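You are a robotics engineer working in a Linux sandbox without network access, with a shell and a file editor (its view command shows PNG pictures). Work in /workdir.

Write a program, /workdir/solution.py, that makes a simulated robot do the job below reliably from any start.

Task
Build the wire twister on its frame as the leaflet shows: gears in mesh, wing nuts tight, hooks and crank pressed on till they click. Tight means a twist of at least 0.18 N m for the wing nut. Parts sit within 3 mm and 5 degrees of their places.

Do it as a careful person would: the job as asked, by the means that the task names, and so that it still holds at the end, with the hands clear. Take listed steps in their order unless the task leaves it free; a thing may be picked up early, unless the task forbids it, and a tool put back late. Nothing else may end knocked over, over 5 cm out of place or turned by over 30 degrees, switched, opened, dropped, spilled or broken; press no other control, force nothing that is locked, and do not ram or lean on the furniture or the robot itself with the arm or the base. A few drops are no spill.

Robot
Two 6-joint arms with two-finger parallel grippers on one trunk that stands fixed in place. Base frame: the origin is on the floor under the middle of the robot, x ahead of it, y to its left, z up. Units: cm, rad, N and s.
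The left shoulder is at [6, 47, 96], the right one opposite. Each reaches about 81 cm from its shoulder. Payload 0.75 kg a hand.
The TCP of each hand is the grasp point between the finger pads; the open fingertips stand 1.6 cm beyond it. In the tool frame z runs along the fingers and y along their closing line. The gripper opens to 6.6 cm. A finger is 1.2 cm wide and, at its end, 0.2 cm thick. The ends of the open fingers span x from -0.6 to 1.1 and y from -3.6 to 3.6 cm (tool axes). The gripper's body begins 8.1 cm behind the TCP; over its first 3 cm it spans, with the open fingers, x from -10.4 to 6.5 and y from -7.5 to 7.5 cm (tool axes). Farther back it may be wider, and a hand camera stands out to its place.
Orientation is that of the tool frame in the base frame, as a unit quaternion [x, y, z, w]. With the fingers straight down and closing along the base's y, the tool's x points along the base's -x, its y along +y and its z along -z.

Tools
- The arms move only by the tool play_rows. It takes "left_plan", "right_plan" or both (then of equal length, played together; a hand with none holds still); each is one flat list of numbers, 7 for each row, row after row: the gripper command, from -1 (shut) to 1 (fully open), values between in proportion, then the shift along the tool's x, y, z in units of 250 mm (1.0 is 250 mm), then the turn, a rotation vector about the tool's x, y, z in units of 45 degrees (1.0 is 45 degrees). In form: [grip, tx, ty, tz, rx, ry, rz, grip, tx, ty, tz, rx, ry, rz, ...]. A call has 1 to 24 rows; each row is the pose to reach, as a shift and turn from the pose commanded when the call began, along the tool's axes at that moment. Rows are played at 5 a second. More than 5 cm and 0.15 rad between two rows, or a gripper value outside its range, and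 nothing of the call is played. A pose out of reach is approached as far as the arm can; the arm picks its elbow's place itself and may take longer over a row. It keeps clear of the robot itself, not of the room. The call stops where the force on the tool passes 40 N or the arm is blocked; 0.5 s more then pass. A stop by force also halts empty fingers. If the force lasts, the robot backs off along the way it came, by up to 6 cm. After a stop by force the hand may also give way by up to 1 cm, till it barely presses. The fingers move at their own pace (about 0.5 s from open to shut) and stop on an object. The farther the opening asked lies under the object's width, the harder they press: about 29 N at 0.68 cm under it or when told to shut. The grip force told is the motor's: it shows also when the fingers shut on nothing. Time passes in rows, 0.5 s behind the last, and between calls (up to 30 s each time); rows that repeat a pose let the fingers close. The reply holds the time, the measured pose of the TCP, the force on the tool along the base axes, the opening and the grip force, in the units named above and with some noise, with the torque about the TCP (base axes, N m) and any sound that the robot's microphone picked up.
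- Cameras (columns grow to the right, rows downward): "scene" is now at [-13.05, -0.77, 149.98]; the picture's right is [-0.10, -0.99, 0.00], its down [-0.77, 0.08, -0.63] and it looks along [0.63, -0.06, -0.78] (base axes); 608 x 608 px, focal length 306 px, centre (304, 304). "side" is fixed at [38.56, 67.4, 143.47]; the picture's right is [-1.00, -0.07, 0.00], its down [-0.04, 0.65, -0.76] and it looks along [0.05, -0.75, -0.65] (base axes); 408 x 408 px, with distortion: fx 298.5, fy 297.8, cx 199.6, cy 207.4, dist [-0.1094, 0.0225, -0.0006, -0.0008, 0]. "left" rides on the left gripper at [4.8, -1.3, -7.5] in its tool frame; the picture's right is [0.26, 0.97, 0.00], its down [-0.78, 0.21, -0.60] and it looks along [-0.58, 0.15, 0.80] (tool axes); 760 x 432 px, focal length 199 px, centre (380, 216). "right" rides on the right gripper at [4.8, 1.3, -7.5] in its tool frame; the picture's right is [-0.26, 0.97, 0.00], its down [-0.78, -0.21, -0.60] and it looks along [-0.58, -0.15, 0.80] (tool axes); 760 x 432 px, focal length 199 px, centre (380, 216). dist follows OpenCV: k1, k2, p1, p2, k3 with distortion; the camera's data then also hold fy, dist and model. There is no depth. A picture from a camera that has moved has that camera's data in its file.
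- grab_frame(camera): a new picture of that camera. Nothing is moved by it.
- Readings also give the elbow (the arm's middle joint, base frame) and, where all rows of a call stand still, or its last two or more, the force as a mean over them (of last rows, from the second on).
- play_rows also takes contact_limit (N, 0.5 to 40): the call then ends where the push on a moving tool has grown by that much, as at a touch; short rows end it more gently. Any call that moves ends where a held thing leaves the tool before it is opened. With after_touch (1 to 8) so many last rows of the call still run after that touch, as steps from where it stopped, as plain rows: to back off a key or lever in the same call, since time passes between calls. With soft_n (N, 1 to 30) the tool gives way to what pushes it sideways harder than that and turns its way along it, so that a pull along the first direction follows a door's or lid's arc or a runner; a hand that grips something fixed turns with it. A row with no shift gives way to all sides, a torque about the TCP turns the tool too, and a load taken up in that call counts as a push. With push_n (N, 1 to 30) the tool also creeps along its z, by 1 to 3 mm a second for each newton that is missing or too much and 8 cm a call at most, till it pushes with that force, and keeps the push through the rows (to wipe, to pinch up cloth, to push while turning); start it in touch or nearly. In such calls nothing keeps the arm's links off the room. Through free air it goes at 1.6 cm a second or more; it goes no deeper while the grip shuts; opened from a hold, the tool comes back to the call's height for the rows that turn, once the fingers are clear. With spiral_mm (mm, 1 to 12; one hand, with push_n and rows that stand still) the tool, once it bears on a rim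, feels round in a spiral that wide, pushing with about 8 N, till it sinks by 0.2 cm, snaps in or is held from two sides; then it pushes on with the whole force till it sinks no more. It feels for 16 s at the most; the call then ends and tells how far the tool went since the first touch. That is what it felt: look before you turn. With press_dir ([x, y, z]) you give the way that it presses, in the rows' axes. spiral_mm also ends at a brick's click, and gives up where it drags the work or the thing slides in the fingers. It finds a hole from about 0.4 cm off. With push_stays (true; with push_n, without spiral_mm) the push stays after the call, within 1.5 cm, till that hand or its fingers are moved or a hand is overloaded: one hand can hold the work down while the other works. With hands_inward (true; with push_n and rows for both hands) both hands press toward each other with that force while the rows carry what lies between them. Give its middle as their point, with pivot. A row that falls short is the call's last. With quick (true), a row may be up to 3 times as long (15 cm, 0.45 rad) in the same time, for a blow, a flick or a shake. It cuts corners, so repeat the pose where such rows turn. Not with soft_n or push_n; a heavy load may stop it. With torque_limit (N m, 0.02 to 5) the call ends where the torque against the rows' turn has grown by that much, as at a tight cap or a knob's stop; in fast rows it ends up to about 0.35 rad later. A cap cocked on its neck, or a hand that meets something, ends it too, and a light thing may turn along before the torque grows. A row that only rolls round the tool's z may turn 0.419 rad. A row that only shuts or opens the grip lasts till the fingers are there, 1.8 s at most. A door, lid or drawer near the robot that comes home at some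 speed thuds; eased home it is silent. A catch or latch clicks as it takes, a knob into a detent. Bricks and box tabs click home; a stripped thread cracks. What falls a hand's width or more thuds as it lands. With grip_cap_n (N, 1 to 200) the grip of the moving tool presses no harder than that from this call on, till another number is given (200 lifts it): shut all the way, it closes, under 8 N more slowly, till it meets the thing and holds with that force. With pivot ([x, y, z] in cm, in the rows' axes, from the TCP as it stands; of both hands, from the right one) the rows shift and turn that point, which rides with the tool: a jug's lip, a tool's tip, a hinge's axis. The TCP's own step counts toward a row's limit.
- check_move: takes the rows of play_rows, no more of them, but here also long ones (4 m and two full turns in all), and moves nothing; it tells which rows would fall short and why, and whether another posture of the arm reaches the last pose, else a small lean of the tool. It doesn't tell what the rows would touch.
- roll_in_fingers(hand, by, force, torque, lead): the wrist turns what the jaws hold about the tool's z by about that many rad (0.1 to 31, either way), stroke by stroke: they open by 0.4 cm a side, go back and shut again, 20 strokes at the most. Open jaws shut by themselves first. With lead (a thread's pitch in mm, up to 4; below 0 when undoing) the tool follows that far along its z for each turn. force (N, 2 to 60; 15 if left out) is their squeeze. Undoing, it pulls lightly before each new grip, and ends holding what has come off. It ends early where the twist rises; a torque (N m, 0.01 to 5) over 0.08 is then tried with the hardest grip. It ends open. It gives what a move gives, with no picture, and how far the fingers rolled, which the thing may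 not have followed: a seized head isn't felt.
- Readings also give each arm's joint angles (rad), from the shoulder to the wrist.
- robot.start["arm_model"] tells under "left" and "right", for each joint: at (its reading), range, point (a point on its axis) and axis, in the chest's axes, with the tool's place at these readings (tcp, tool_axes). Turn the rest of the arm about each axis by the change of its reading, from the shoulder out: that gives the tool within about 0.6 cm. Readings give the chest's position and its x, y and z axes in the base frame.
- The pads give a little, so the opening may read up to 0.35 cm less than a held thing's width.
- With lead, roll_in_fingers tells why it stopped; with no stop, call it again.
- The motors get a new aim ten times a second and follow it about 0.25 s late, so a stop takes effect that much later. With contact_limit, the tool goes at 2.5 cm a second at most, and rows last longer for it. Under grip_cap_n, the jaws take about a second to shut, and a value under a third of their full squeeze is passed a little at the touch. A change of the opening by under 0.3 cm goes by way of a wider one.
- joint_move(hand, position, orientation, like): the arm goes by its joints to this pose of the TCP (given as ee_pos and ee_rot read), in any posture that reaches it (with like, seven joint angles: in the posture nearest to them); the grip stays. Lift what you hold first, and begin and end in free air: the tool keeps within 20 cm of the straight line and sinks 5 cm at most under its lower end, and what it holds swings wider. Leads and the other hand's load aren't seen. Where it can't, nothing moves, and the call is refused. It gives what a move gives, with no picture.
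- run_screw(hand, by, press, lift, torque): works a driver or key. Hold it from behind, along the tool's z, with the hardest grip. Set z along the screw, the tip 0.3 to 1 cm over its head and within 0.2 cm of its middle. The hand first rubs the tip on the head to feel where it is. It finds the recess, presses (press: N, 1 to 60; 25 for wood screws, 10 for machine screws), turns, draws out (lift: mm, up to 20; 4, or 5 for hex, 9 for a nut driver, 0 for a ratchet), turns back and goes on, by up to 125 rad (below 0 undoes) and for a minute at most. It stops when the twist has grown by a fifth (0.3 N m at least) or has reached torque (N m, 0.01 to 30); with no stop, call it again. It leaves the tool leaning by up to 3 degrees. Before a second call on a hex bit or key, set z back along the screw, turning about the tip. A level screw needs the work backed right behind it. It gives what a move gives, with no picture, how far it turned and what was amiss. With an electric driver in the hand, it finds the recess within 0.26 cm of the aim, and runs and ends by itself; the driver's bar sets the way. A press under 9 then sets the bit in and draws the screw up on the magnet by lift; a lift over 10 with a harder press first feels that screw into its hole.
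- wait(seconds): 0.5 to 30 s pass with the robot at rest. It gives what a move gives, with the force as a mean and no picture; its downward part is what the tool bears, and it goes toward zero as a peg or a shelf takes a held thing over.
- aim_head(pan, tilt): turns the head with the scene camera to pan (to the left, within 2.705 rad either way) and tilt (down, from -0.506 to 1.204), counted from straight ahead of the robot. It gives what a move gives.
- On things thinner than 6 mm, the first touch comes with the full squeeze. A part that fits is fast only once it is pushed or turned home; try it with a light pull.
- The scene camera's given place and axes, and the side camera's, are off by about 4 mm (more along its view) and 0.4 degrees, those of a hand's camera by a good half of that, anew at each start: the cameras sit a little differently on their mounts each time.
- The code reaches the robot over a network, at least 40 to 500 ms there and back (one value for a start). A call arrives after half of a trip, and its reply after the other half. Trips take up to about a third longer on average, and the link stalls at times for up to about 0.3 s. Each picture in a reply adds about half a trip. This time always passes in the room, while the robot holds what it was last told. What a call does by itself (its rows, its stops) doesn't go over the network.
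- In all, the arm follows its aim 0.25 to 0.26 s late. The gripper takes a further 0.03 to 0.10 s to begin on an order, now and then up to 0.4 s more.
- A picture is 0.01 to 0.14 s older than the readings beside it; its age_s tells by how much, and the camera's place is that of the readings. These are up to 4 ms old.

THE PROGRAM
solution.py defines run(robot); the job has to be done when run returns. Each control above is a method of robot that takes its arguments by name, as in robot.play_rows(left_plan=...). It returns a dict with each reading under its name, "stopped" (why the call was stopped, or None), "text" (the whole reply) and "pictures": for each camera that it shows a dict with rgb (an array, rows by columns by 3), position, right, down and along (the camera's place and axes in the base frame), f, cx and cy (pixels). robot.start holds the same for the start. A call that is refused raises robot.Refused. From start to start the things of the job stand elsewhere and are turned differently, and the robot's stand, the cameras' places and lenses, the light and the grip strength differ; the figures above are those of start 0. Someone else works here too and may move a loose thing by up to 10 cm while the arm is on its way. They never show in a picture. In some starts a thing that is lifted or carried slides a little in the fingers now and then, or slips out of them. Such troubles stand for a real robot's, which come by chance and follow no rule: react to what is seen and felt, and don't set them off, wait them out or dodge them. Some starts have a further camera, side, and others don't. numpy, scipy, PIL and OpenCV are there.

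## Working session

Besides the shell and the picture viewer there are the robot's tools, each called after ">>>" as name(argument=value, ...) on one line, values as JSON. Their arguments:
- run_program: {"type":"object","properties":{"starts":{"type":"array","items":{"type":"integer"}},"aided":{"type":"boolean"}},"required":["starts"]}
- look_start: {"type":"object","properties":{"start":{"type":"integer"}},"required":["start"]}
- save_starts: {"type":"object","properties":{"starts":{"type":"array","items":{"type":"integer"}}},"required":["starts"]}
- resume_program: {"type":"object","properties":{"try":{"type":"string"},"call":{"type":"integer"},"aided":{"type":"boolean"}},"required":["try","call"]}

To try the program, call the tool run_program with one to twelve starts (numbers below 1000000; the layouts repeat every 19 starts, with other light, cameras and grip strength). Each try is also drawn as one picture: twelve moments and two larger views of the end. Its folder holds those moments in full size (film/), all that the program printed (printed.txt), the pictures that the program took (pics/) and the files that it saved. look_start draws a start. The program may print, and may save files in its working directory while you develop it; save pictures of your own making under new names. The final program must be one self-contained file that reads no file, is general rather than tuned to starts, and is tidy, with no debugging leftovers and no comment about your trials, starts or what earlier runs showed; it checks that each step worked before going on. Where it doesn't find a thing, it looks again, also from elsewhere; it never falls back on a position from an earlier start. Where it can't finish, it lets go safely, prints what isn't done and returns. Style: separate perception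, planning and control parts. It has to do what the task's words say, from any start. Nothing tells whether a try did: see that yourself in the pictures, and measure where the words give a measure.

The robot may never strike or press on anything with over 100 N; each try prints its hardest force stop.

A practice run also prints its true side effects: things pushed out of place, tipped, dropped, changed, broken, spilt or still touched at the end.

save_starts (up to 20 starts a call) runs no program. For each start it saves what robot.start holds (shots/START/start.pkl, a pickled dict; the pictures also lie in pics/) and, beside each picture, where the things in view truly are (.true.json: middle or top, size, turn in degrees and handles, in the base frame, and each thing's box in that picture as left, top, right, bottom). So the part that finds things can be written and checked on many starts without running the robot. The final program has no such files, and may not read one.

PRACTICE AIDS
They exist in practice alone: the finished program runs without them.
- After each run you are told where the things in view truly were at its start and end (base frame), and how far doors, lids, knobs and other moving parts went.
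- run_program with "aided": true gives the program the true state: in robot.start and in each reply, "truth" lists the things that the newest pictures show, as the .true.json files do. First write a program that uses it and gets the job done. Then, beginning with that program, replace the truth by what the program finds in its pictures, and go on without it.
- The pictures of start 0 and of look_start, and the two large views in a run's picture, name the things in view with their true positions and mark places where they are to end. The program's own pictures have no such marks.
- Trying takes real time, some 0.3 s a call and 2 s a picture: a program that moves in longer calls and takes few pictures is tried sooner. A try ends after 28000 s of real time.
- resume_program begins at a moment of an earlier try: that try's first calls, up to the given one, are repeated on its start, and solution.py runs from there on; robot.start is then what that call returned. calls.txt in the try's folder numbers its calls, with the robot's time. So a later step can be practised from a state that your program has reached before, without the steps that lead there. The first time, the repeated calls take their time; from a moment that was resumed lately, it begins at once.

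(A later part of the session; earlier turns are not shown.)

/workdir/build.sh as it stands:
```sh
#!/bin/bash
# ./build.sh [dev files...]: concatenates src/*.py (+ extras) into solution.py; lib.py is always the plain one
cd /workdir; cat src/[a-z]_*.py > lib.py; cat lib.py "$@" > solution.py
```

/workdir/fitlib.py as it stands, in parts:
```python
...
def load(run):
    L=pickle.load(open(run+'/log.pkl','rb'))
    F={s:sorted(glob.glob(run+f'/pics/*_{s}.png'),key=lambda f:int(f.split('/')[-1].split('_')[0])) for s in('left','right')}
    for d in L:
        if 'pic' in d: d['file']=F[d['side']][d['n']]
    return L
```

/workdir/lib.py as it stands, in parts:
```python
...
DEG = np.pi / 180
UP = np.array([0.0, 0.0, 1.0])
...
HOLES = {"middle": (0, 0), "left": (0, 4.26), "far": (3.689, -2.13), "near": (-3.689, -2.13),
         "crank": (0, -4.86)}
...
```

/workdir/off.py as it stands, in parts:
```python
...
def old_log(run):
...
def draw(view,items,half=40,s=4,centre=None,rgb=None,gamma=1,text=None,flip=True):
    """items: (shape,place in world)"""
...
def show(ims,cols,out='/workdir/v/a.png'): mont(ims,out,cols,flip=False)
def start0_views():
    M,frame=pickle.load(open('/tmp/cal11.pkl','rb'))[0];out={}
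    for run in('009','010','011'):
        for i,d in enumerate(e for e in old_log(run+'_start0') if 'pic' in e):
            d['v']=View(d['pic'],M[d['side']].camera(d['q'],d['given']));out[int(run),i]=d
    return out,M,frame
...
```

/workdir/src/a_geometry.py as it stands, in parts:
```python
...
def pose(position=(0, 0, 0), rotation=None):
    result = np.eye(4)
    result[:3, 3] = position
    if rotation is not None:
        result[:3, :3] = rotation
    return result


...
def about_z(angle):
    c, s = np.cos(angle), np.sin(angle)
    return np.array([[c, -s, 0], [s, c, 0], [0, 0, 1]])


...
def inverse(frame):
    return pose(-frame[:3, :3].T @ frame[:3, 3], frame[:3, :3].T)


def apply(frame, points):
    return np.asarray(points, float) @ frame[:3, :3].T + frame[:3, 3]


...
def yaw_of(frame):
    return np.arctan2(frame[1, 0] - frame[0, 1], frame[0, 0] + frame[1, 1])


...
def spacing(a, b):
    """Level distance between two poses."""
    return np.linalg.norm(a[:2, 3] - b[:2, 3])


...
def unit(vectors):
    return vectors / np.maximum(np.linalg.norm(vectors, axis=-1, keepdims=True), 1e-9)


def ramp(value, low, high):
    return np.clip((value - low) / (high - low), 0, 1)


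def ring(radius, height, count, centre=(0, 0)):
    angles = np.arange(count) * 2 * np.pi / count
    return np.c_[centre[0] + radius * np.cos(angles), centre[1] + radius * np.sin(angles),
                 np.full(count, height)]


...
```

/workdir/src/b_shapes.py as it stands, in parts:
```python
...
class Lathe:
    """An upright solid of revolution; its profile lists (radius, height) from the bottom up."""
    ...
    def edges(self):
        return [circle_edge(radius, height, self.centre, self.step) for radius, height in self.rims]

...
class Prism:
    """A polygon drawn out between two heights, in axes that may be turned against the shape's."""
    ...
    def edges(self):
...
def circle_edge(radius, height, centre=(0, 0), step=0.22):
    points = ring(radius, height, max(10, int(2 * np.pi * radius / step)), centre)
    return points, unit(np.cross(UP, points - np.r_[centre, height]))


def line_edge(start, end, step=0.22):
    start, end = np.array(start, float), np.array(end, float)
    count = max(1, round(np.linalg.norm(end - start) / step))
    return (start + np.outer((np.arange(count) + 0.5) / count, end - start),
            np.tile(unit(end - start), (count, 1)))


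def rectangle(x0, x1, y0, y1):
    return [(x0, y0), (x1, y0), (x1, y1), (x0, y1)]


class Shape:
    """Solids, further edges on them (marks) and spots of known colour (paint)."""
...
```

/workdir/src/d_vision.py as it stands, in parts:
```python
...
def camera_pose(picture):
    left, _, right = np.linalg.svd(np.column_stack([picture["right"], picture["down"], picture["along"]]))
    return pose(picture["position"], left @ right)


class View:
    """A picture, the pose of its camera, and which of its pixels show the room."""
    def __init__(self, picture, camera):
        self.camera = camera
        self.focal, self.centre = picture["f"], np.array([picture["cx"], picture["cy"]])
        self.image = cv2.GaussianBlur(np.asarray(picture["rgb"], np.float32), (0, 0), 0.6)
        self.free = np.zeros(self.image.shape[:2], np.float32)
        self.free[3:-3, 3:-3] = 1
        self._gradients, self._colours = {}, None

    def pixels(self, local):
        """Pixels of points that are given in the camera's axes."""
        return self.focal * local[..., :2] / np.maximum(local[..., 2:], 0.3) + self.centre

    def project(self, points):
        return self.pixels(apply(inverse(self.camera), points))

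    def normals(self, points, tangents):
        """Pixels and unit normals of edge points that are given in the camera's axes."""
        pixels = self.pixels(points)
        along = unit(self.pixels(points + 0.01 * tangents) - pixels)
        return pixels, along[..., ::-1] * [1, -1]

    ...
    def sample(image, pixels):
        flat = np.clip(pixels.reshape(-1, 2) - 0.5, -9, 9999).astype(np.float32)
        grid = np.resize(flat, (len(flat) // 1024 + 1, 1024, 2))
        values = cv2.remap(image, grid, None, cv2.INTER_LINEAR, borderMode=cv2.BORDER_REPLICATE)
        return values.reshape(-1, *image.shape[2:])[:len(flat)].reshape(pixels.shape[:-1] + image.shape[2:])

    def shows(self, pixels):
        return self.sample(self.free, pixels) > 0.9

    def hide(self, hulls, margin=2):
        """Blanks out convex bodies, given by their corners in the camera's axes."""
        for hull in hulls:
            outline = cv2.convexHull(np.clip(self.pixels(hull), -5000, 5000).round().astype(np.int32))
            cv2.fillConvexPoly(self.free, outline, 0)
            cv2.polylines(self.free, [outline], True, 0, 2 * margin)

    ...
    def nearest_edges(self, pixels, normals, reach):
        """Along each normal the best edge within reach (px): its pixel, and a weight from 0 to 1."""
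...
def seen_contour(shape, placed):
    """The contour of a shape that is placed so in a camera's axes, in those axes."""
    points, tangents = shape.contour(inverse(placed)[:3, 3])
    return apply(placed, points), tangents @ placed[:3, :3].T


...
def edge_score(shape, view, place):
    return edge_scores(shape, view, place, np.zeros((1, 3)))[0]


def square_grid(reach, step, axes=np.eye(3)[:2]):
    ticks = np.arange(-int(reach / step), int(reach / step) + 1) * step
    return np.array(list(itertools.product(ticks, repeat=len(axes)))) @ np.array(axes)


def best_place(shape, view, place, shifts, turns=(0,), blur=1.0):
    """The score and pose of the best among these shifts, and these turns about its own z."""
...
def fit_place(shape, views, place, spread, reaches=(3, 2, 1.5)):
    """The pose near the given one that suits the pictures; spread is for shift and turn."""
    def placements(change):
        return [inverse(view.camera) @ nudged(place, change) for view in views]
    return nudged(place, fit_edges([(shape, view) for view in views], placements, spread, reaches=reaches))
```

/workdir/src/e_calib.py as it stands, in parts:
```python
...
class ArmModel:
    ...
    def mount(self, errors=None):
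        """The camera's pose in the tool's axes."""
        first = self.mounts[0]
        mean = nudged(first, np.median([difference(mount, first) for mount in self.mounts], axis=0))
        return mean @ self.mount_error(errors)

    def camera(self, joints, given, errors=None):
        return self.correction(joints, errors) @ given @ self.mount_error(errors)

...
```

View /workdir/v/a.png

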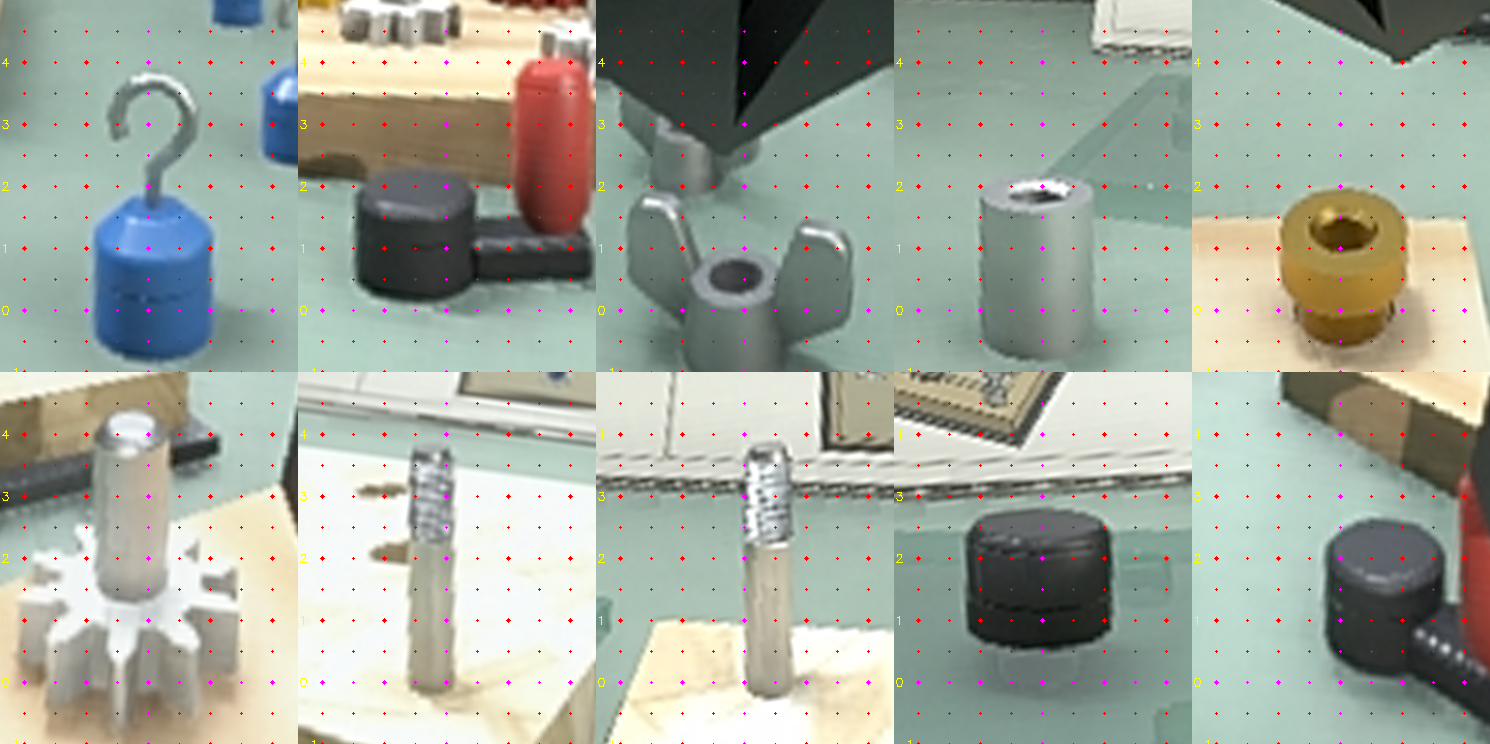

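```bash
cd /workdir; cat > /tmp/k3.py <<'E'
import sys;sys.path.insert(0,'/workdir')
from off import *
D,M,frame=start0_views()
WING=np.array([[1,0,0],[0,0,-1],[0,1,0.]])
def gear_poly(n,tipw,midw,rootw,root):
    r=.15*n;out=[]
    for k in range(n):
        A=about_z(2*np.pi*k/n)[:2,:2]
        out+=[A@p for p in((r-root,-rootw),(r,-midw),(r+.3,-tipw),(r+.3,tipw),(r,midw),(r-root,rootw))]
    return out
def hook(r=.95,h=1.55,r2=.42,h2=2.05): return Shape('h',[Lathe([(r,0),(r,h),(r2,h2)])])
def crank(r=.95,h=1.5,w=.5,z0=.15,z1=.7,l=2.7,e=2.2,hr=.6,ht=3.4): return Shape('c',[Lathe([(r,0),(r,h)]),Prism(rectangle(0,l,-w,w),z0,z1),Lathe([(hr,z1+.3),(hr,ht-.2),(hr-.2,ht)],(e,0),rims=[(hr-.2,ht)])])
def nut(r=.85,r2=.7,h=1.1,b=.42,t=.22,az=.3,bx=1.72,bz=1.2,cz=1.9,dx=1.55,ex=1.15,fx=.7):
    P=np.array([(.7,az),(bx,bz),(1.8,cz),(dx,2.1),(ex,2.1),(fx,h)])
    return Shape('n',[Lathe([(r,0),(r2,h)]),Prism(P,-t,t,WING,corners=False),Prism(P*[-1,1],-t,t,WING,corners=False)],[circle_edge(b,h)])
def sleeve(r=.9,h=2.2,b=.55): return Shape('s',[Lathe([(r,0),(r,h)])],[circle_edge(b,h)])
def bush(r=1.,t=.8,r2=.7,b=.58): return Shape('b',[Lathe([(r2,.4),(r2,1.8-t),(r,1.8-t),(r,1.8)],rims=[(r,1.8-t),(r,1.8)])],[circle_edge(b,1.8)])
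def gear(n):
    def f(t=.8,r=.5,h=3.2 if n!=18 else 2.4,tipw=.08,midw=.2,rootw=.22,root=.38): return Shape('g',[Prism(gear_poly(n,tipw,midw,rootw,root),0,t,corners=False),Lathe([(r,t),(r,h-.1),(r-.1,h)],rims=[(r,t),(r-.1,h)])])
    return f
def stud(r=.39,h=3.75): return Shape('st',[Lathe([(r,0),(r,h-.1),(r-.1,h)],rims=[(r,0),(r-.1,h)])])
def cover(r=1.15,z0=1.,h=2.5,t=.5,x=6.2,y0=-9.7,y1=6.7,hr=.6):
    return Shape('cv',[Lathe([(r,z0),(r,h)])],Prism(rectangle(-x,x,y0,y1),0,t,step=.7,corners=False).edges()+[circle_edge(hr,z,c) for k,c in HOLES.items() if k!='middle' for z in(0,t)])
import inspect
def strength(v,sh,pl):
    uv,n=v.normals(*seen_contour(sh,inverse(v.camera)@pl));ok=v.shows(uv)
    g=np.linalg.norm(v.sample(v.image,uv+.5*n)-v.sample(v.image,uv-.5*n),axis=1)
    return np.mean(np.sqrt(g[ok])) if ok.any() else 0
def measure(f,keys,p,yaws,half=40,fixed=(),reach=.8):
    V=[D[k]['v'] for k in keys];par={k:v.default for k,v in inspect.signature(f).parameters.items()}
    sh=f();PL=[]
    best=max((sum(best_place(sh,v,pose(p,about_z(a)),square_grid(reach,.1),blur=.8)[0] for v in V),a) for a in yaws)
    PL=[best_place(sh,v,pose(p,about_z(best[1])),square_grid(reach,.06),blur=.8)[1] for v in V]
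    # triangulate
    A=[np.eye(3)-np.outer(*2*[unit(pl[:3,3]+UP-v.camera[:3,3])]) for v,pl in zip(V,PL)]
    c=np.linalg.solve(sum(A)+np.eye(3)*.01,sum(a@pl[:3,3] for a,pl in zip(A,PL))+.01*np.array(p));pl=pose(c,about_z(best[1]))
    for it in range(4):
        pl=fit_place(sh,V,pl,[.5,.5,.5,.003,.003,.2],(3,2,1.5) if it==0 else (1.5,))
        PL=[fit_place(sh,[v],pl,[.03,.03,.03,.003,.003,.01],(2,1.5)) for v in V]
        for k in par:
            if k in fixed: continue
            c=par[k]+np.linspace(-.15,.15,11)*(2 if it==0 else 1 if it<3 else .5);c=c[(c>0.02)|(par[k]<0)]
            s=[sum(strength(v,s_,q) for v,q in zip(V,PL)) for s_ in (f(**{**par,k:x}) for x in c)];par[k]=c[np.argmax(s)]
        sh=f(**par)
    print(f.__name__,pl[:3,3],round(yaw_of(pl)/DEG,1),{k:round(float(v),2) for k,v in par.items()},np.array([edge_score(sh,v,q) for v,q in zip(V,PL)]))
    return [draw(v,[(sh,q)],half,160//half,rgb=D[k]['pic']['rgb'],gamma=.8) for k,v,q in zip(keys,V,PL)]
if __name__=='__main__':
  ims=[]
  ims+=measure(hook,[(10,i) for i in range(4)],[47.6,-40.6,74],[0],32)[1:3]
  ims+=measure(crank,[(10,i) for i in (4,5,6,7)],[49.3,-30.7,74],np.arange(-120,-60,6)*DEG,reach=1.2)[::2]
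  ims+=measure(nut,[(9,i) for i in (26,27,28)],[42.2,-22.3,74],[-79*DEG],32)[::2]
  ims+=measure(sleeve,[(10,20),(10,21),(9,46),(9,45)],[51.8,22.5,74],[0],32)[:2]
  ims+=measure(bush,[(9,i) for i in (41,42,43)],[37.1,5.5,74.6],[0],32)[:2]
  show(ims,5)
E
time python3 /tmp/k3.py
```

```text
hook [ 47.42 -40.65  73.64] 0.0 {'r': 0.92, 'h': 1.59, 'r2': 0.18, 'h2': 2.2} [0.71 0.72 0.72 0.65]
crank [ 50.76 -30.45  73.74] -75.9 {'r': 1.08, 'h': 1.45, 'w': 0.58, 'z0': 0.1, 'z1': 0.79, 'l': 3.03, 'e': 2.43, 'hr': 0.67, 'ht': 3.71} [0.86 0.67 0.73 0.67]
nut [ 41.96 -22.23  73.55] -79.4 {'r': 0.82, 'r2': 0.4, 'h': 1.19, 'b': 0.43, 't': 0.16, 'az': 0.38, 'bx': 1.81, 'bz': 0.84, 'cz': 1.99, 'dx': 1.25, 'ex': 0.98, 'fx': 0.61} [0.57 0.42 0.6 ]
sleeve [51.52 22.55 73.78] -0.0 {'r': 0.9, 'h': 2.2, 'b': 0.54} [0.72 0.62 0.08 0.6 ]
bush [36.78  5.43 74.42] 0.0 {'r': 1.0, 't': 0.61, 'r2': 0.79, 'b': 0.54} [0.74 0.73 0.75]
real	0m17.990s
user	0m17.172s
sys	0m1.012s
```

View /workdir/v/a.png

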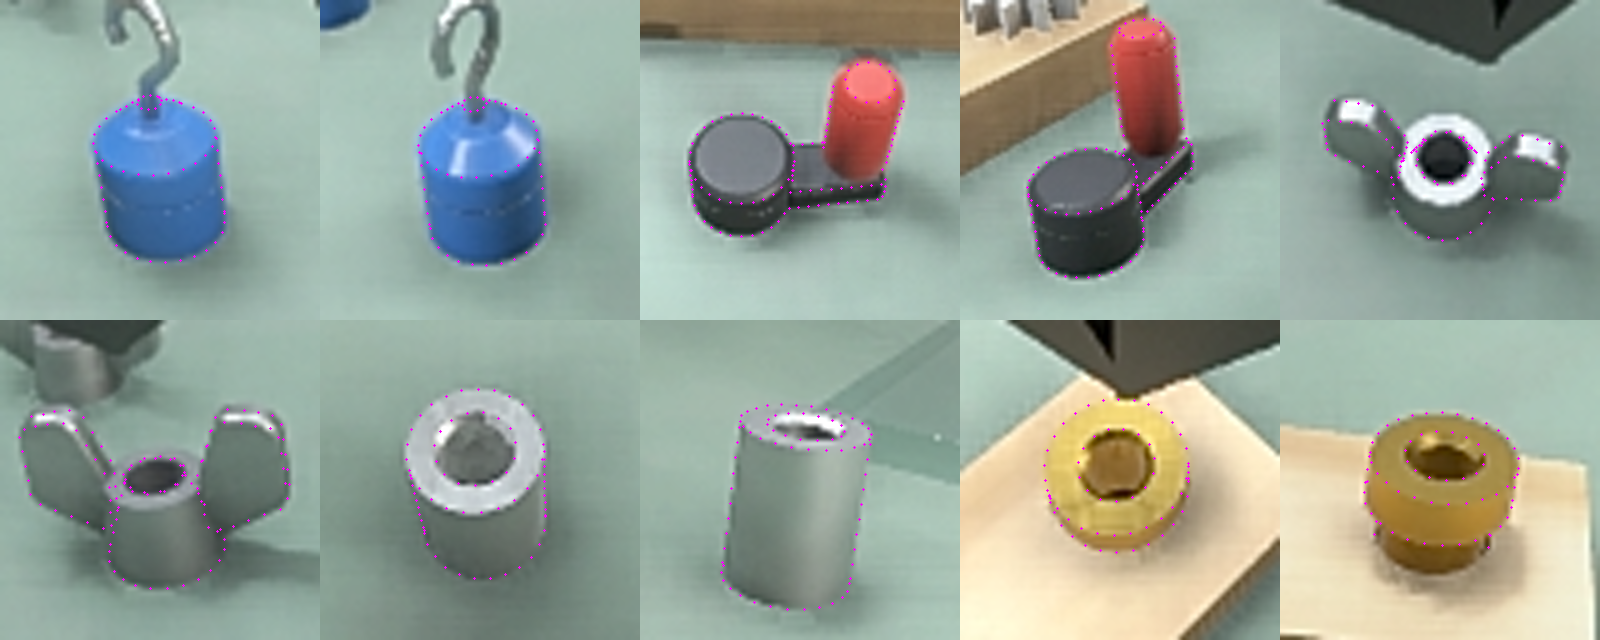

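```bash
cd /workdir; cat > /tmp/k4.py <<'E'
import sys;sys.path.insert(0,'/workdir');sys.path.insert(0,'/tmp')
from k3 import *
ims=[]
ims+=measure(gear(10),[(10,8),(10,9)],[57.2,-22.3,76.1],np.arange(0,36,3)*DEG,40)
ims+=measure(gear(18),[(10,12),(10,13),(10,14),(10,15)],[67.1,-22.8,76.1],np.arange(0,20,2)*DEG,40,reach=1.5)[:2]
ims+=measure(gear(14),[(10,12),(10,14),(10,15)],[67.8,-31.6,76.1],np.arange(0,25,2)*DEG,40,reach=1.5)[:1]
print(frame[:3,3],yaw_of(frame)/DEG)
ims+=measure(stud,[(10,16),(10,17),(10,18),(10,19),(11,12),(11,13)],apply(frame,[-4.8,-8.5,0]),[0],40,reach=.4)[3:4]
ims+=measure(stud,[(10,27),(10,28),(10,29),(11,15),(11,16),(11,17),(11,19)],apply(frame,[4.8,5.5,0]),[0],40,reach=.4)[:1]
show(ims,4)
ims=measure(cover,[(10,24),(10,25),(10,26),(11,4),(11,15)],[62.8,16.9,74],[-3*DEG],160,reach=.6)
V=[D[k]['v'] for k in [(10,24),(10,26),(11,4)]]
show(ims[:4],4,'/workdir/v/b.png')
E
time python3 /tmp/k4.py; python3 -c "
import cv2,numpy as np
a=cv2.imread('/workdir/v/a.png');b=cv2.imread('/workdir/v/b.png');cv2.imwrite('/workdir/v/a.png',np.vstack([a,b]))"
```

```text
f [ 56.91 -22.27  75.93] 23.0 {'t': 0.8, 'r': 0.59, 'h': 3.29, 'tipw': 0.11, 'midw': 0.2, 'rootw': 0.22, 'root': 0.38} [0.67 0.57]
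f [ 66.54 -23.38  76.23] 15.0 {'t': 0.8, 'r': 0.58, 'h': 2.4, 'tipw': 0.07, 'midw': 0.2, 'rootw': 0.19, 'root': 0.47} [0.03 0.5  0.03 0.  ]
f [ 65.75 -30.52  77.18] 16.3 {'t': 0.92, 'r': 0.79, 'h': 2.8, 'tipw': 0.14, 'midw': 0.16, 'rootw': 0.22, 'root': 0.59} [-0.02  0.01  0.14]
[56.2  -3.49 76.37] 0.08881853700014801
stud [ 51.52 -11.7   76.43] 0.1 {'r': 0.38, 'h': 3.73} [0.75 0.72 0.64 0.67 0.28 0.83]
stud [60.92  1.62 76.43] 0.0 {'r': 0.39, 'h': 3.75} [0.54 0.6  0.54 0.59 0.74 0.39 0.65]
cover [62.54 16.98 74.1 ] -2.8 {'r': 1.22, 'z0': 1.01, 'h': 2.06, 't': 0.5, 'x': 6.2, 'y0': -9.7, 'y1': 6.58, 'hr': 0.38} [0.35 0.08 0.14 0.52 0.51]
real	0m34.282s
user	0m33.203s
sys	0m1.294s
```

View /workdir/v/a.png

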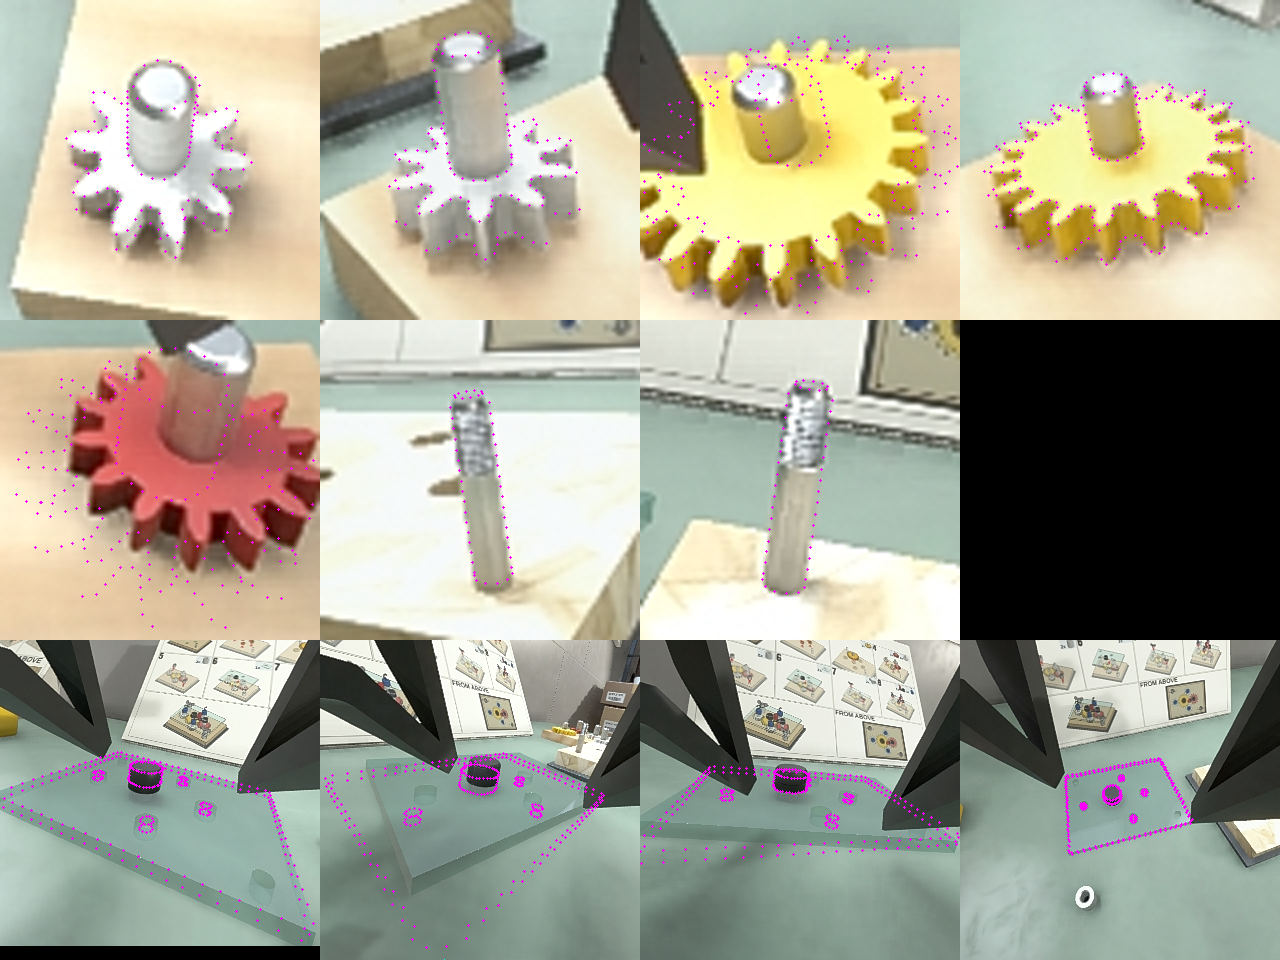

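```bash
cd /workdir; cat > /tmp/k5.py <<'E'
import sys;sys.path.insert(0,'/workdir');sys.path.insert(0,'/tmp')
from k3 import *
CAL=pickle.load(open('/tmp/cal11.pkl','rb'))
S=[]
for st,(M,frame) in CAL.items():
    for d in old_log(f'011_start{st}')+(old_log('009_start0') if st==0 else []):
        if d['tag'] in('op',) or (d['tag'] in('over','cal') and d['n']%3==0):
            m=M[d['side']];S.append((View(d['pic'],m.mount()),d['op'],st,d['side'],d['pic']['rgb']))
def fing(w,x0=-.6,x1=.6,z=1.6,y0=0.,yo=.25,fx=-1.66,fy=.36,nx=1.23,ny=1.6):
    E=[]
    for s in(-1,1):
        f=lambda x,y,z:(x,s*(w/2+y),z)
        E+=[line_edge(f(x0,y0,z),f(fx,fy,z-3),.15),line_edge(f(x0,y0,z),f(x1,y0,z),.15),line_edge(f(x1,yo,z),f(nx,ny,z-3),.15)]
    return [np.vstack(c) for c in zip(*E)]
from scipy.optimize import least_squares
g=np.array([-.6,.6,1.6,0,.25,-1.66,.36,1.23,1.6]);g0=g.copy();keys=sorted({s[2:4] for s in S});dm=np.zeros((len(keys),3))
def cam(v,k,dm): return inverse(v.camera@pose(dm[keys.index(k)]))
for reach in(5,4,3,2,2):
    Mt=[]
    for v,w,st,side,_ in S:
        if w<2.5:continue
        P,T=fing(w,*g);c=cam(v,(st,side),dm);Mt.append((v,w,(st,side),len(P))+v.nearest_edges(*v.normals(apply(c,P),T@c[:3,:3].T),reach))
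    u=[(np.arange(n)+.5)/n for n in (int(round(np.linalg.norm(a)/.15)) for a in([g[5]-g[0],g[6]-g[3],3],[g[1]-g[0]],[g[7]-g[1],g[8]-g[4],3]))]
    def pts(w,g):
        x0,x1,z,y0,yo,fx,fy,nx,ny=g;o=[]
        for s in(-1,1):
            f=lambda x,y,z:np.array((x,s*(w/2+y),z))
            for t,(a,b) in zip(u,((f(x0,y0,z),f(fx,fy,z-3)),(f(x0,y0,z),f(x1,y0,z)),(f(x1,yo,z),f(nx,ny,z-3)))):o.append(a+np.outer(t,b-a))
        return np.vstack(o)
    def res(x):
        d=x[9:].reshape(-1,3)
        return np.concatenate([np.sum((v.pixels(apply(cam(v,k,d),pts(w,x[:9])))-f)*n,1)*np.sqrt(wt) for v,w,k,_,f,n,wt in Mt]+[(x[:9]-g0)/.2,x[9:]/.03])
    r=least_squares(res,np.r_[g,dm.ravel()],loss='soft_l1',f_scale=reach/4);g=r.x[:9];dm=r.x[9:].reshape(-1,3)
print(g,np.median(abs(r.fun)));print((dm*10).T)
ims=[]
for v,w,st,side,rgb in [s for s in S if s[2]==0 and s[3]=='right'][-5:-1]:
    P,T=fing(w,*g);sh=Shape('f',[],[(P,T)]);v.camera=inverse(cam(v,(st,side),dm));ims.append(draw(v,[(sh,np.eye(4))],(190,140),2,(370,270),rgb,.5))
show(ims,2)
E
time python3 /tmp/k5.py
```

```text
[-0.15  0.8   1.57  0.    0.27 -1.23  0.29  1.42  1.54] 0.11498562570151658
[[ 0.38 -0.34  0.8  -0.15  0.64 -0.03  1.18 -0.05 -1.5  -0.03  0.38  0.37]
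 [ 0.08  0.08 -1.67  0.11  0.28 -0.08  0.07  0.33 -0.22  0.02 -1.83  0.45]
 [-1.21 -1.37  0.86  0.92  0.51 -0.02 -1.02 -0.94  0.44  0.67  3.14 -0.1 ]]
real	0m23.911s
user	0m24.751s
sys	0m1.996s
```

View /workdir/v/a.png

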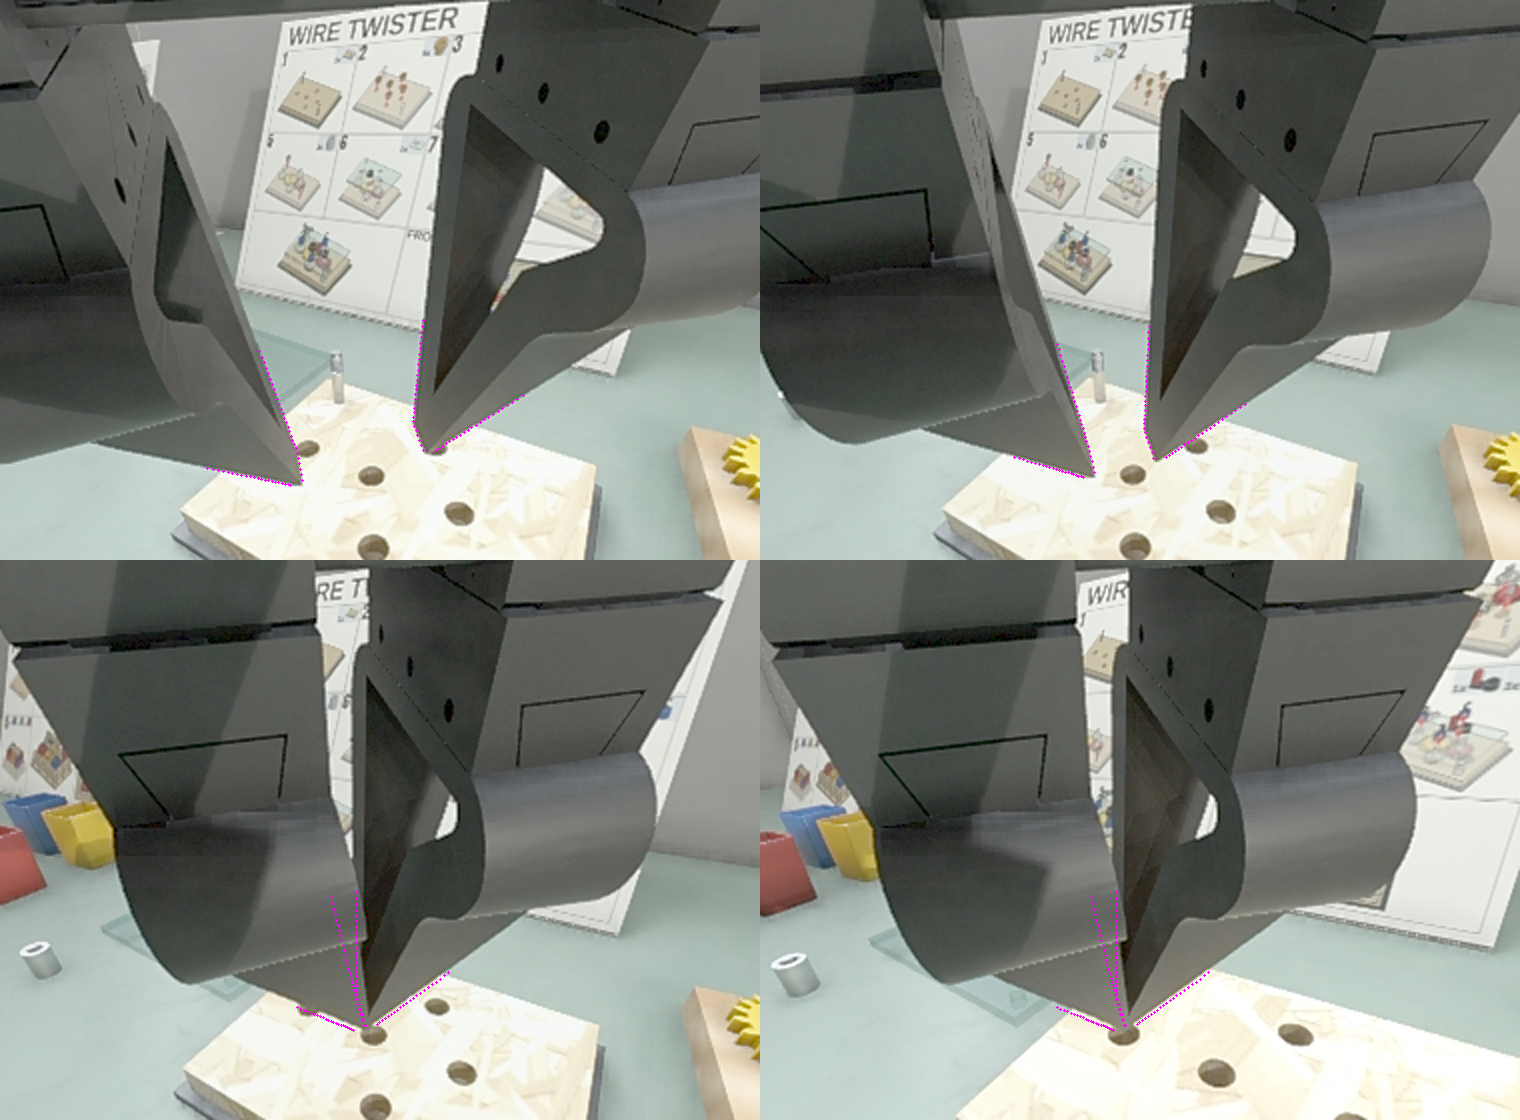

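```bash
cd /workdir; cat > src/c_kit.py <<'E'
# ======================================================================================
# Geometry: the kit and the fingers
# ======================================================================================

TABLE_HEIGHT = 74.0
BOARD_HEIGHT = 2.4
BENCH = ((28, 78), (-58, 42))  # the stretch of table, in x and y, on which things are looked for

# The frame's origin is on top of its board, over the middle hole; x points away from the robot.
# A part's origin is the middle of its underside.
HOLES = {"middle": (0, 0), "left": (0, 4.26), "far": (3.689, -2.13), "near": (-3.689, -2.13),
         "crank": (0, -4.86)}
STUDS = {"far": (4.7, 5.12), "near": (-4.7, -8.18)}
STUD_HEIGHT = 3.75
GEAR_MODULE = 0.3
GEAR_PIN = 1.6
WHEEL_TOP = 2.4
COVER_THICKNESS = 0.8


def stud(centre):
    return Lathe([(0.39, 0), (0.39, STUD_HEIGHT - 0.1), (0.29, STUD_HEIGHT)], centre,
                 rims=[(0.39, 0), (0.29, STUD_HEIGHT)], step=0.3)


def gear_shape(name, teeth, height, colour):
    pitch = GEAR_MODULE * teeth / 2
    tooth = np.array([(pitch - 0.38, -0.21), (pitch, -0.2), (pitch + 0.3, -0.09),
                      (pitch + 0.3, 0.09), (pitch, 0.2), (pitch - 0.38, 0.21)])
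    outline = np.vstack([tooth @ about_z(2 * np.pi * k / teeth)[:2, :2].T for k in range(teeth)])
    shaft = Lathe([(0.59, WHEEL_TOP), (0.59, height - 0.1), (0.48, height)],
                  rims=[(0.59, WHEEL_TOP), (0.48, height)])
    return Shape(name, [Prism(outline, GEAR_PIN, WHEEL_TOP, corners=False), shaft],
                 paint={colour: ring(pitch - 0.55, WHEEL_TOP, 12), "other": ring(pitch + 1.2, GEAR_PIN, 12)},
                 period=2 * np.pi / teeth)


def nut_shape():
    wing = np.array([(0.75, 0.38), (1.8, 0.9), (1.8, 1.9), (1.55, 2.1), (1.1, 2.1), (0.66, 1.15)])
    upright = np.array([[1.0, 0, 0], [0, 0, -1], [0, 1, 0]])
    wings = [Prism(wing * [sign, 1], -0.19, 0.19, upright, corners=False) for sign in (1, -1)]
    return Shape("wing nut", [Lathe([(0.83, 0), (0.67, 1.15)])] + wings, [circle_edge(0.42, 1.15)],
                 paint={"thing": ring(0.45, 1.15, 8), "table": ring(2.4, 0, 12)}, period=np.pi)


FRAME = Shape("frame",
              [Prism(rectangle(-6.6, 6.6, -10.29, 7.29), -2.0, 0, step=0.6, faces=(1,), corners=False)]
              + [stud(centre) for centre in STUDS.values()],
              [circle_edge(0.72, 0, centre) for centre in HOLES.values()],
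              paint={"pale": ring(5.9, 0, 16, (0, -1.5)), "other": ring(12, -BOARD_HEIGHT, 16, (0, -1.5))},
              period=2 * np.pi)
BUSH = Shape("bush", [Lathe([(0.7, 0.9), (0.7, 1.2), (1.0, 1.2), (1.0, 1.8)], rims=[(1.0, 1.2), (1.0, 1.8)])],
             [circle_edge(0.54, 1.8)], paint={"yellow": ring(0.7, 1.8, 8), "other": ring(1.9, 0.8, 12)})
LARGE_GEAR = gear_shape("large gear", 18, 4.1, "yellow")
CRANK_GEAR = gear_shape("crank gear", 14, 4.9, "red")
SMALL_GEAR = gear_shape("small gear", 10, 4.9, "white")
SLEEVE = Shape("sleeve", [Lathe([(0.9, 0), (0.9, 2.2)])], [circle_edge(0.54, 2.2)],
               paint={"thing": ring(0.7, 2.2, 8), "table": ring(2.0, 0, 12)})
COVER = Shape("cover", [Lathe([(1.2, 1.0), (1.2, 2.4), (1.1, 2.5)], rims=[(1.2, 1.0), (1.15, 2.47)])],
              Prism(rectangle(-6.2, 6.2, -9.7, 6.7), 0, COVER_THICKNESS, step=0.7, corners=False).edges()
              + [circle_edge(0.66, COVER_THICKNESS, HOLES[name], 0.4) for name in HOLES if name != "middle"],
              paint={"black": ring(0.6, 2.2, 8), "other": ring(2.6, 0.8, 12)}, period=2 * np.pi)
NUT = nut_shape()
HOOK = Shape("hook", [Lathe([(0.93, 0), (0.93, 1.6), (0.4, 2.1)], rims=[(0.93, 0), (0.93, 1.6)])],
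             paint={"blue": ring(0.55, 1.3, 8), "other": ring(2.0, 0, 12)})
CRANK = Shape("crank", [Lathe([(1.08, 0), (1.08, 1.45)]), Prism(rectangle(0.8, 3.0, -0.58, 0.58), 0.1, 0.75),
                        Lathe([(0.66, 1.1), (0.66, 3.5), (0.45, 3.7)], (2.42, 0), rims=[(0.45, 3.7)])],
              paint={"black": ring(0.5, 1.1, 8), "other": ring(2.2, 0, 12), "red": ring(0.3, 3.3, 4, (2.42, 0))},
              period=2 * np.pi)

# One finger in the tool's axes, with y counted outward from its pad; the tips are off the TCP in x.
FINGER_TIP = np.array([(-0.15, 0, 1.57), (0.8, 0, 1.57), (-0.15, 0.27, 1.57), (0.8, 0.27, 1.57)])
FINGER_HULLS = [
    np.vstack([FINGER_TIP, [(-2.6, 0.65, -5.2), (-2.6, 2.6, -5.2), (1.87, 0.55, -3.6), (1.87, 2.5, -3.6),
                            (1.6, 0.65, -5.4), (1.6, 2.8, -5.4)]]),
    np.array([(x, y, z) for x, z in ((1.8, -3.5), (2.35, -3.85), (2.62, -4.4), (2.55, -5.0), (1.7, -5.6))
              for y in (0.68, 3.0)]),
    np.array([(x, y, z) for x in (-2.7, 1.9) for y in (0.75, 3.1) for z in (-5.2, -7.2)])]
FINGER_EDGES = [((-0.15, 0, 1.57), (-1.23, 0.29, -1.43)), ((-0.15, 0, 1.57), (0.8, 0, 1.57)),
                ((0.8, 0.27, 1.57), (1.42, 1.54, -1.43))]
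FINGER_RAIL = np.array([(x, y, z) for x in (-3, -9) for y in (-12, 12) for z in (-5.6, -7.3)])


def on_fingers(points, opening):
    """Points of the one finger, set on the two fingers of a gripper that is so far open."""
    return [(np.array(points) + [0, opening / 2, 0]) * [1, sign, 1] for sign in (1, -1)]


def hand_hulls(opening):
    return [hull for piece in FINGER_HULLS for hull in on_fingers(piece, opening)] + [FINGER_RAIL]


def finger_shape(opening):
    return Shape("fingers", [], [line_edge(*ends, 0.15) for edge in FINGER_EDGES for ends in on_fingers(edge, opening)])


E
cat > src/f_search.py <<'E'
# ======================================================================================
# Perception: finding things
# ======================================================================================

def colour_maps(view):
    """How much each pixel is of each colour, judged against the green of the table."""
    if view.colours is None:
        logs = np.log(view.image + 8)
        warm, cool, light = logs[..., 0] - logs[..., 1], logs[..., 2] - logs[..., 1], logs.mean(2)
        green = (warm < -0.08) & (warm > -0.5) & (np.abs(cool + 0.05) < 0.2) & (light > 3.9) & (view.free > 0)
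        usual = [np.median(layer[green]) if green.sum() > 500 else default
                 for layer, default in ((warm, -0.22), (cool, -0.07), (light, 4.9))]
        warm, cool, light = warm - usual[0], cool - usual[1], light - usual[2]
        small = cv2.resize(view.image, None, fx=0.25, fy=0.25, interpolation=cv2.INTER_AREA).astype(np.uint8)
        ground = np.log(cv2.resize(cv2.medianBlur(small, 21), light.shape[::-1]).astype(np.float32) + 8)
        view.colours = {
            "blue": ramp(cool - warm, 0.3, 0.6),
            "red": ramp(warm, 0.55, 0.85) * ramp(cool, -0.7, -0.45),
            "yellow": ramp(-cool, 0.22, 0.55) * ramp(warm, 0, 0.12) * ramp(-warm, -0.9, -0.65),
            "black": ramp(-light, 0.35, 0.75) * ramp(-np.abs(warm - 0.15), -0.45, -0.3) * ramp(cool, -0.3, -0.1),
            "white": ramp(light, -0.3, 0) * ramp(warm, 0.05, 0.13) * ramp(cool, -0.06, 0.02) * ramp(-warm, -0.5, -0.35),
            "pale": ramp(light, 0, 0.2) * ramp(warm, 0.05, 0.15) * ramp(cool, -0.45, -0.25),
            "table": ramp(-np.hypot(warm, cool), -0.2, -0.1),
            "thing": ramp(np.linalg.norm(logs - ground, axis=2) + np.abs(warm), 0.12, 0.4)}
    return view.colours


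def paint_scores(shape, view, place, shifts, round_only=False):
    """From 0 to 1: how well the colours suit the shape, for each shift of its place."""
    maps, scores = colour_maps(view), []
    names = list(shape.paint)
    for name in names[:2] if round_only else names:
        pixels = view.project(apply(place, shape.paint[name]) + shifts[:, None])
        shown = view.shows(pixels)
        values = 1 - view.sample(maps[names[0]], pixels) if name == "other" else view.sample(maps[name], pixels)
        scores.append(np.sum(values * shown, 1) / np.maximum(shown.sum(1), 0.5 * shown.shape[1]))
    return np.prod(scores, 0)


@dataclass
class Find:
    score: float
    place: np.ndarray


def turns_of(shape):
    size = np.abs(np.vstack([points for points, _ in shape.edges])[:, :2]).max()
    count = int(shape.period * size / (0.25 + 0.05 * size)) + 1
    return np.arange(count) * shape.period / count


def rate(shape, view, place):
    return max(edge_score(shape, view, place), 0) * np.sqrt(paint_scores(shape, view, place, np.zeros((1, 3)))[0])


def search(shape, view, height, centre=None, radius=60.0, tries=8):
    """Upright things of this shape that stand at this height, the best first."""
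    step = 0.3
    xs, ys = (np.arange(low, high, step) for low, high in BENCH)
    spots = np.stack(np.meshgrid(xs, ys, [height], indexing="ij"), -1)[:, :, 0]
    centre = view.camera[:3, 3] if centre is None else centre
    wanted = (np.linalg.norm(spots[..., :2] - centre[:2], axis=-1) < radius)
    wanted &= unit(view.camera[:3, 3] - spots)[..., 2] > 0.35
    if not wanted.any():
        return []
    scores = np.zeros(wanted.shape, np.float32)
    scores[wanted] = paint_scores(shape, view, np.eye(4), spots[wanted], round_only=True)
    scores = cv2.GaussianBlur(scores, (0, 0), 1.0)
    peaks = np.argwhere((scores >= cv2.dilate(scores, np.ones((7, 7)))) & (scores > 0.15))
    finds = []
    for peak in sorted(map(tuple, peaks), key=lambda peak: -scores[peak])[:tries]:
        pixel = np.linalg.norm(spots[peak] - view.camera[:3, 3]) / view.focal
        _, place = best_place(shape, view, pose(spots[peak]), square_grid(0.65, max(0.1, 1.2 * pixel)), turns_of(shape))
        place = fit_place(shape, [view], place, [0.3, 0.3, 0.01, 0.002, 0.002, 0.1 if shape.period else 1e-4], (2, 1.5))
        finds.append(Find(rate(shape, view, place), place))
    return distinct(finds)


def distinct(finds, gap=1.5):
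    kept = []
    for find in sorted(finds, key=lambda find: -find.score):
        if all(spacing(find.place, other.place) > gap for other in kept):
            kept.append(find)
    return kept


E
sed -i 's/self._gradients, self._colours = {}, None/self._gradients, self.colours = {}, None/' src/d_vision.py; ./build.sh
cat > /tmp/k6.py <<'E'
import sys,json;sys.path.insert(0,'/workdir')
from off import *
CAL=pickle.load(open('/tmp/cal11.pkl','rb'))
def views(st):
    M,frame=CAL[st];V=[]
    for d in old_log(f'011_start{st}'):
        if d['tag']=='over':
            m=M[d['side']];v=View(d['pic'],m.camera(d['q'],d['given']));v.hide([apply(inverse(m.mount()),h) for h in hand_hulls(d['op'])]);v.rgb=d['pic']['rgb'];V.append(v)
        if d['tag']=='scene': sc=View(d['scene'],camera_pose(d['scene']))
    return V,sc
if __name__=='__main__':
  V,sc=views(8);ims=[]
  for v in (V[2],V[5]):
    a=v.rgb[...,::-1].copy();a[v.free==0]=a[v.free==0]//2+[60,0,60];ims.append(a[::-1,::-1])
    C=colour_maps(v);o=np.zeros(a.shape)
    for k,c in dict(table=(0,70,0),thing=(90,90,90),blue=(255,0,0),red=(0,0,255),yellow=(0,255,255),black=(160,0,160),white=(255,255,255)).items(): o=o*(1-C[k][...,None])+C[k][...,None]*np.array(c)
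    ims.append((o*v.free[...,None]).astype('u1')[::-1,::-1])
  show(ims,2)
E
python3 /tmp/k6.py
```

```text
(no output)
```

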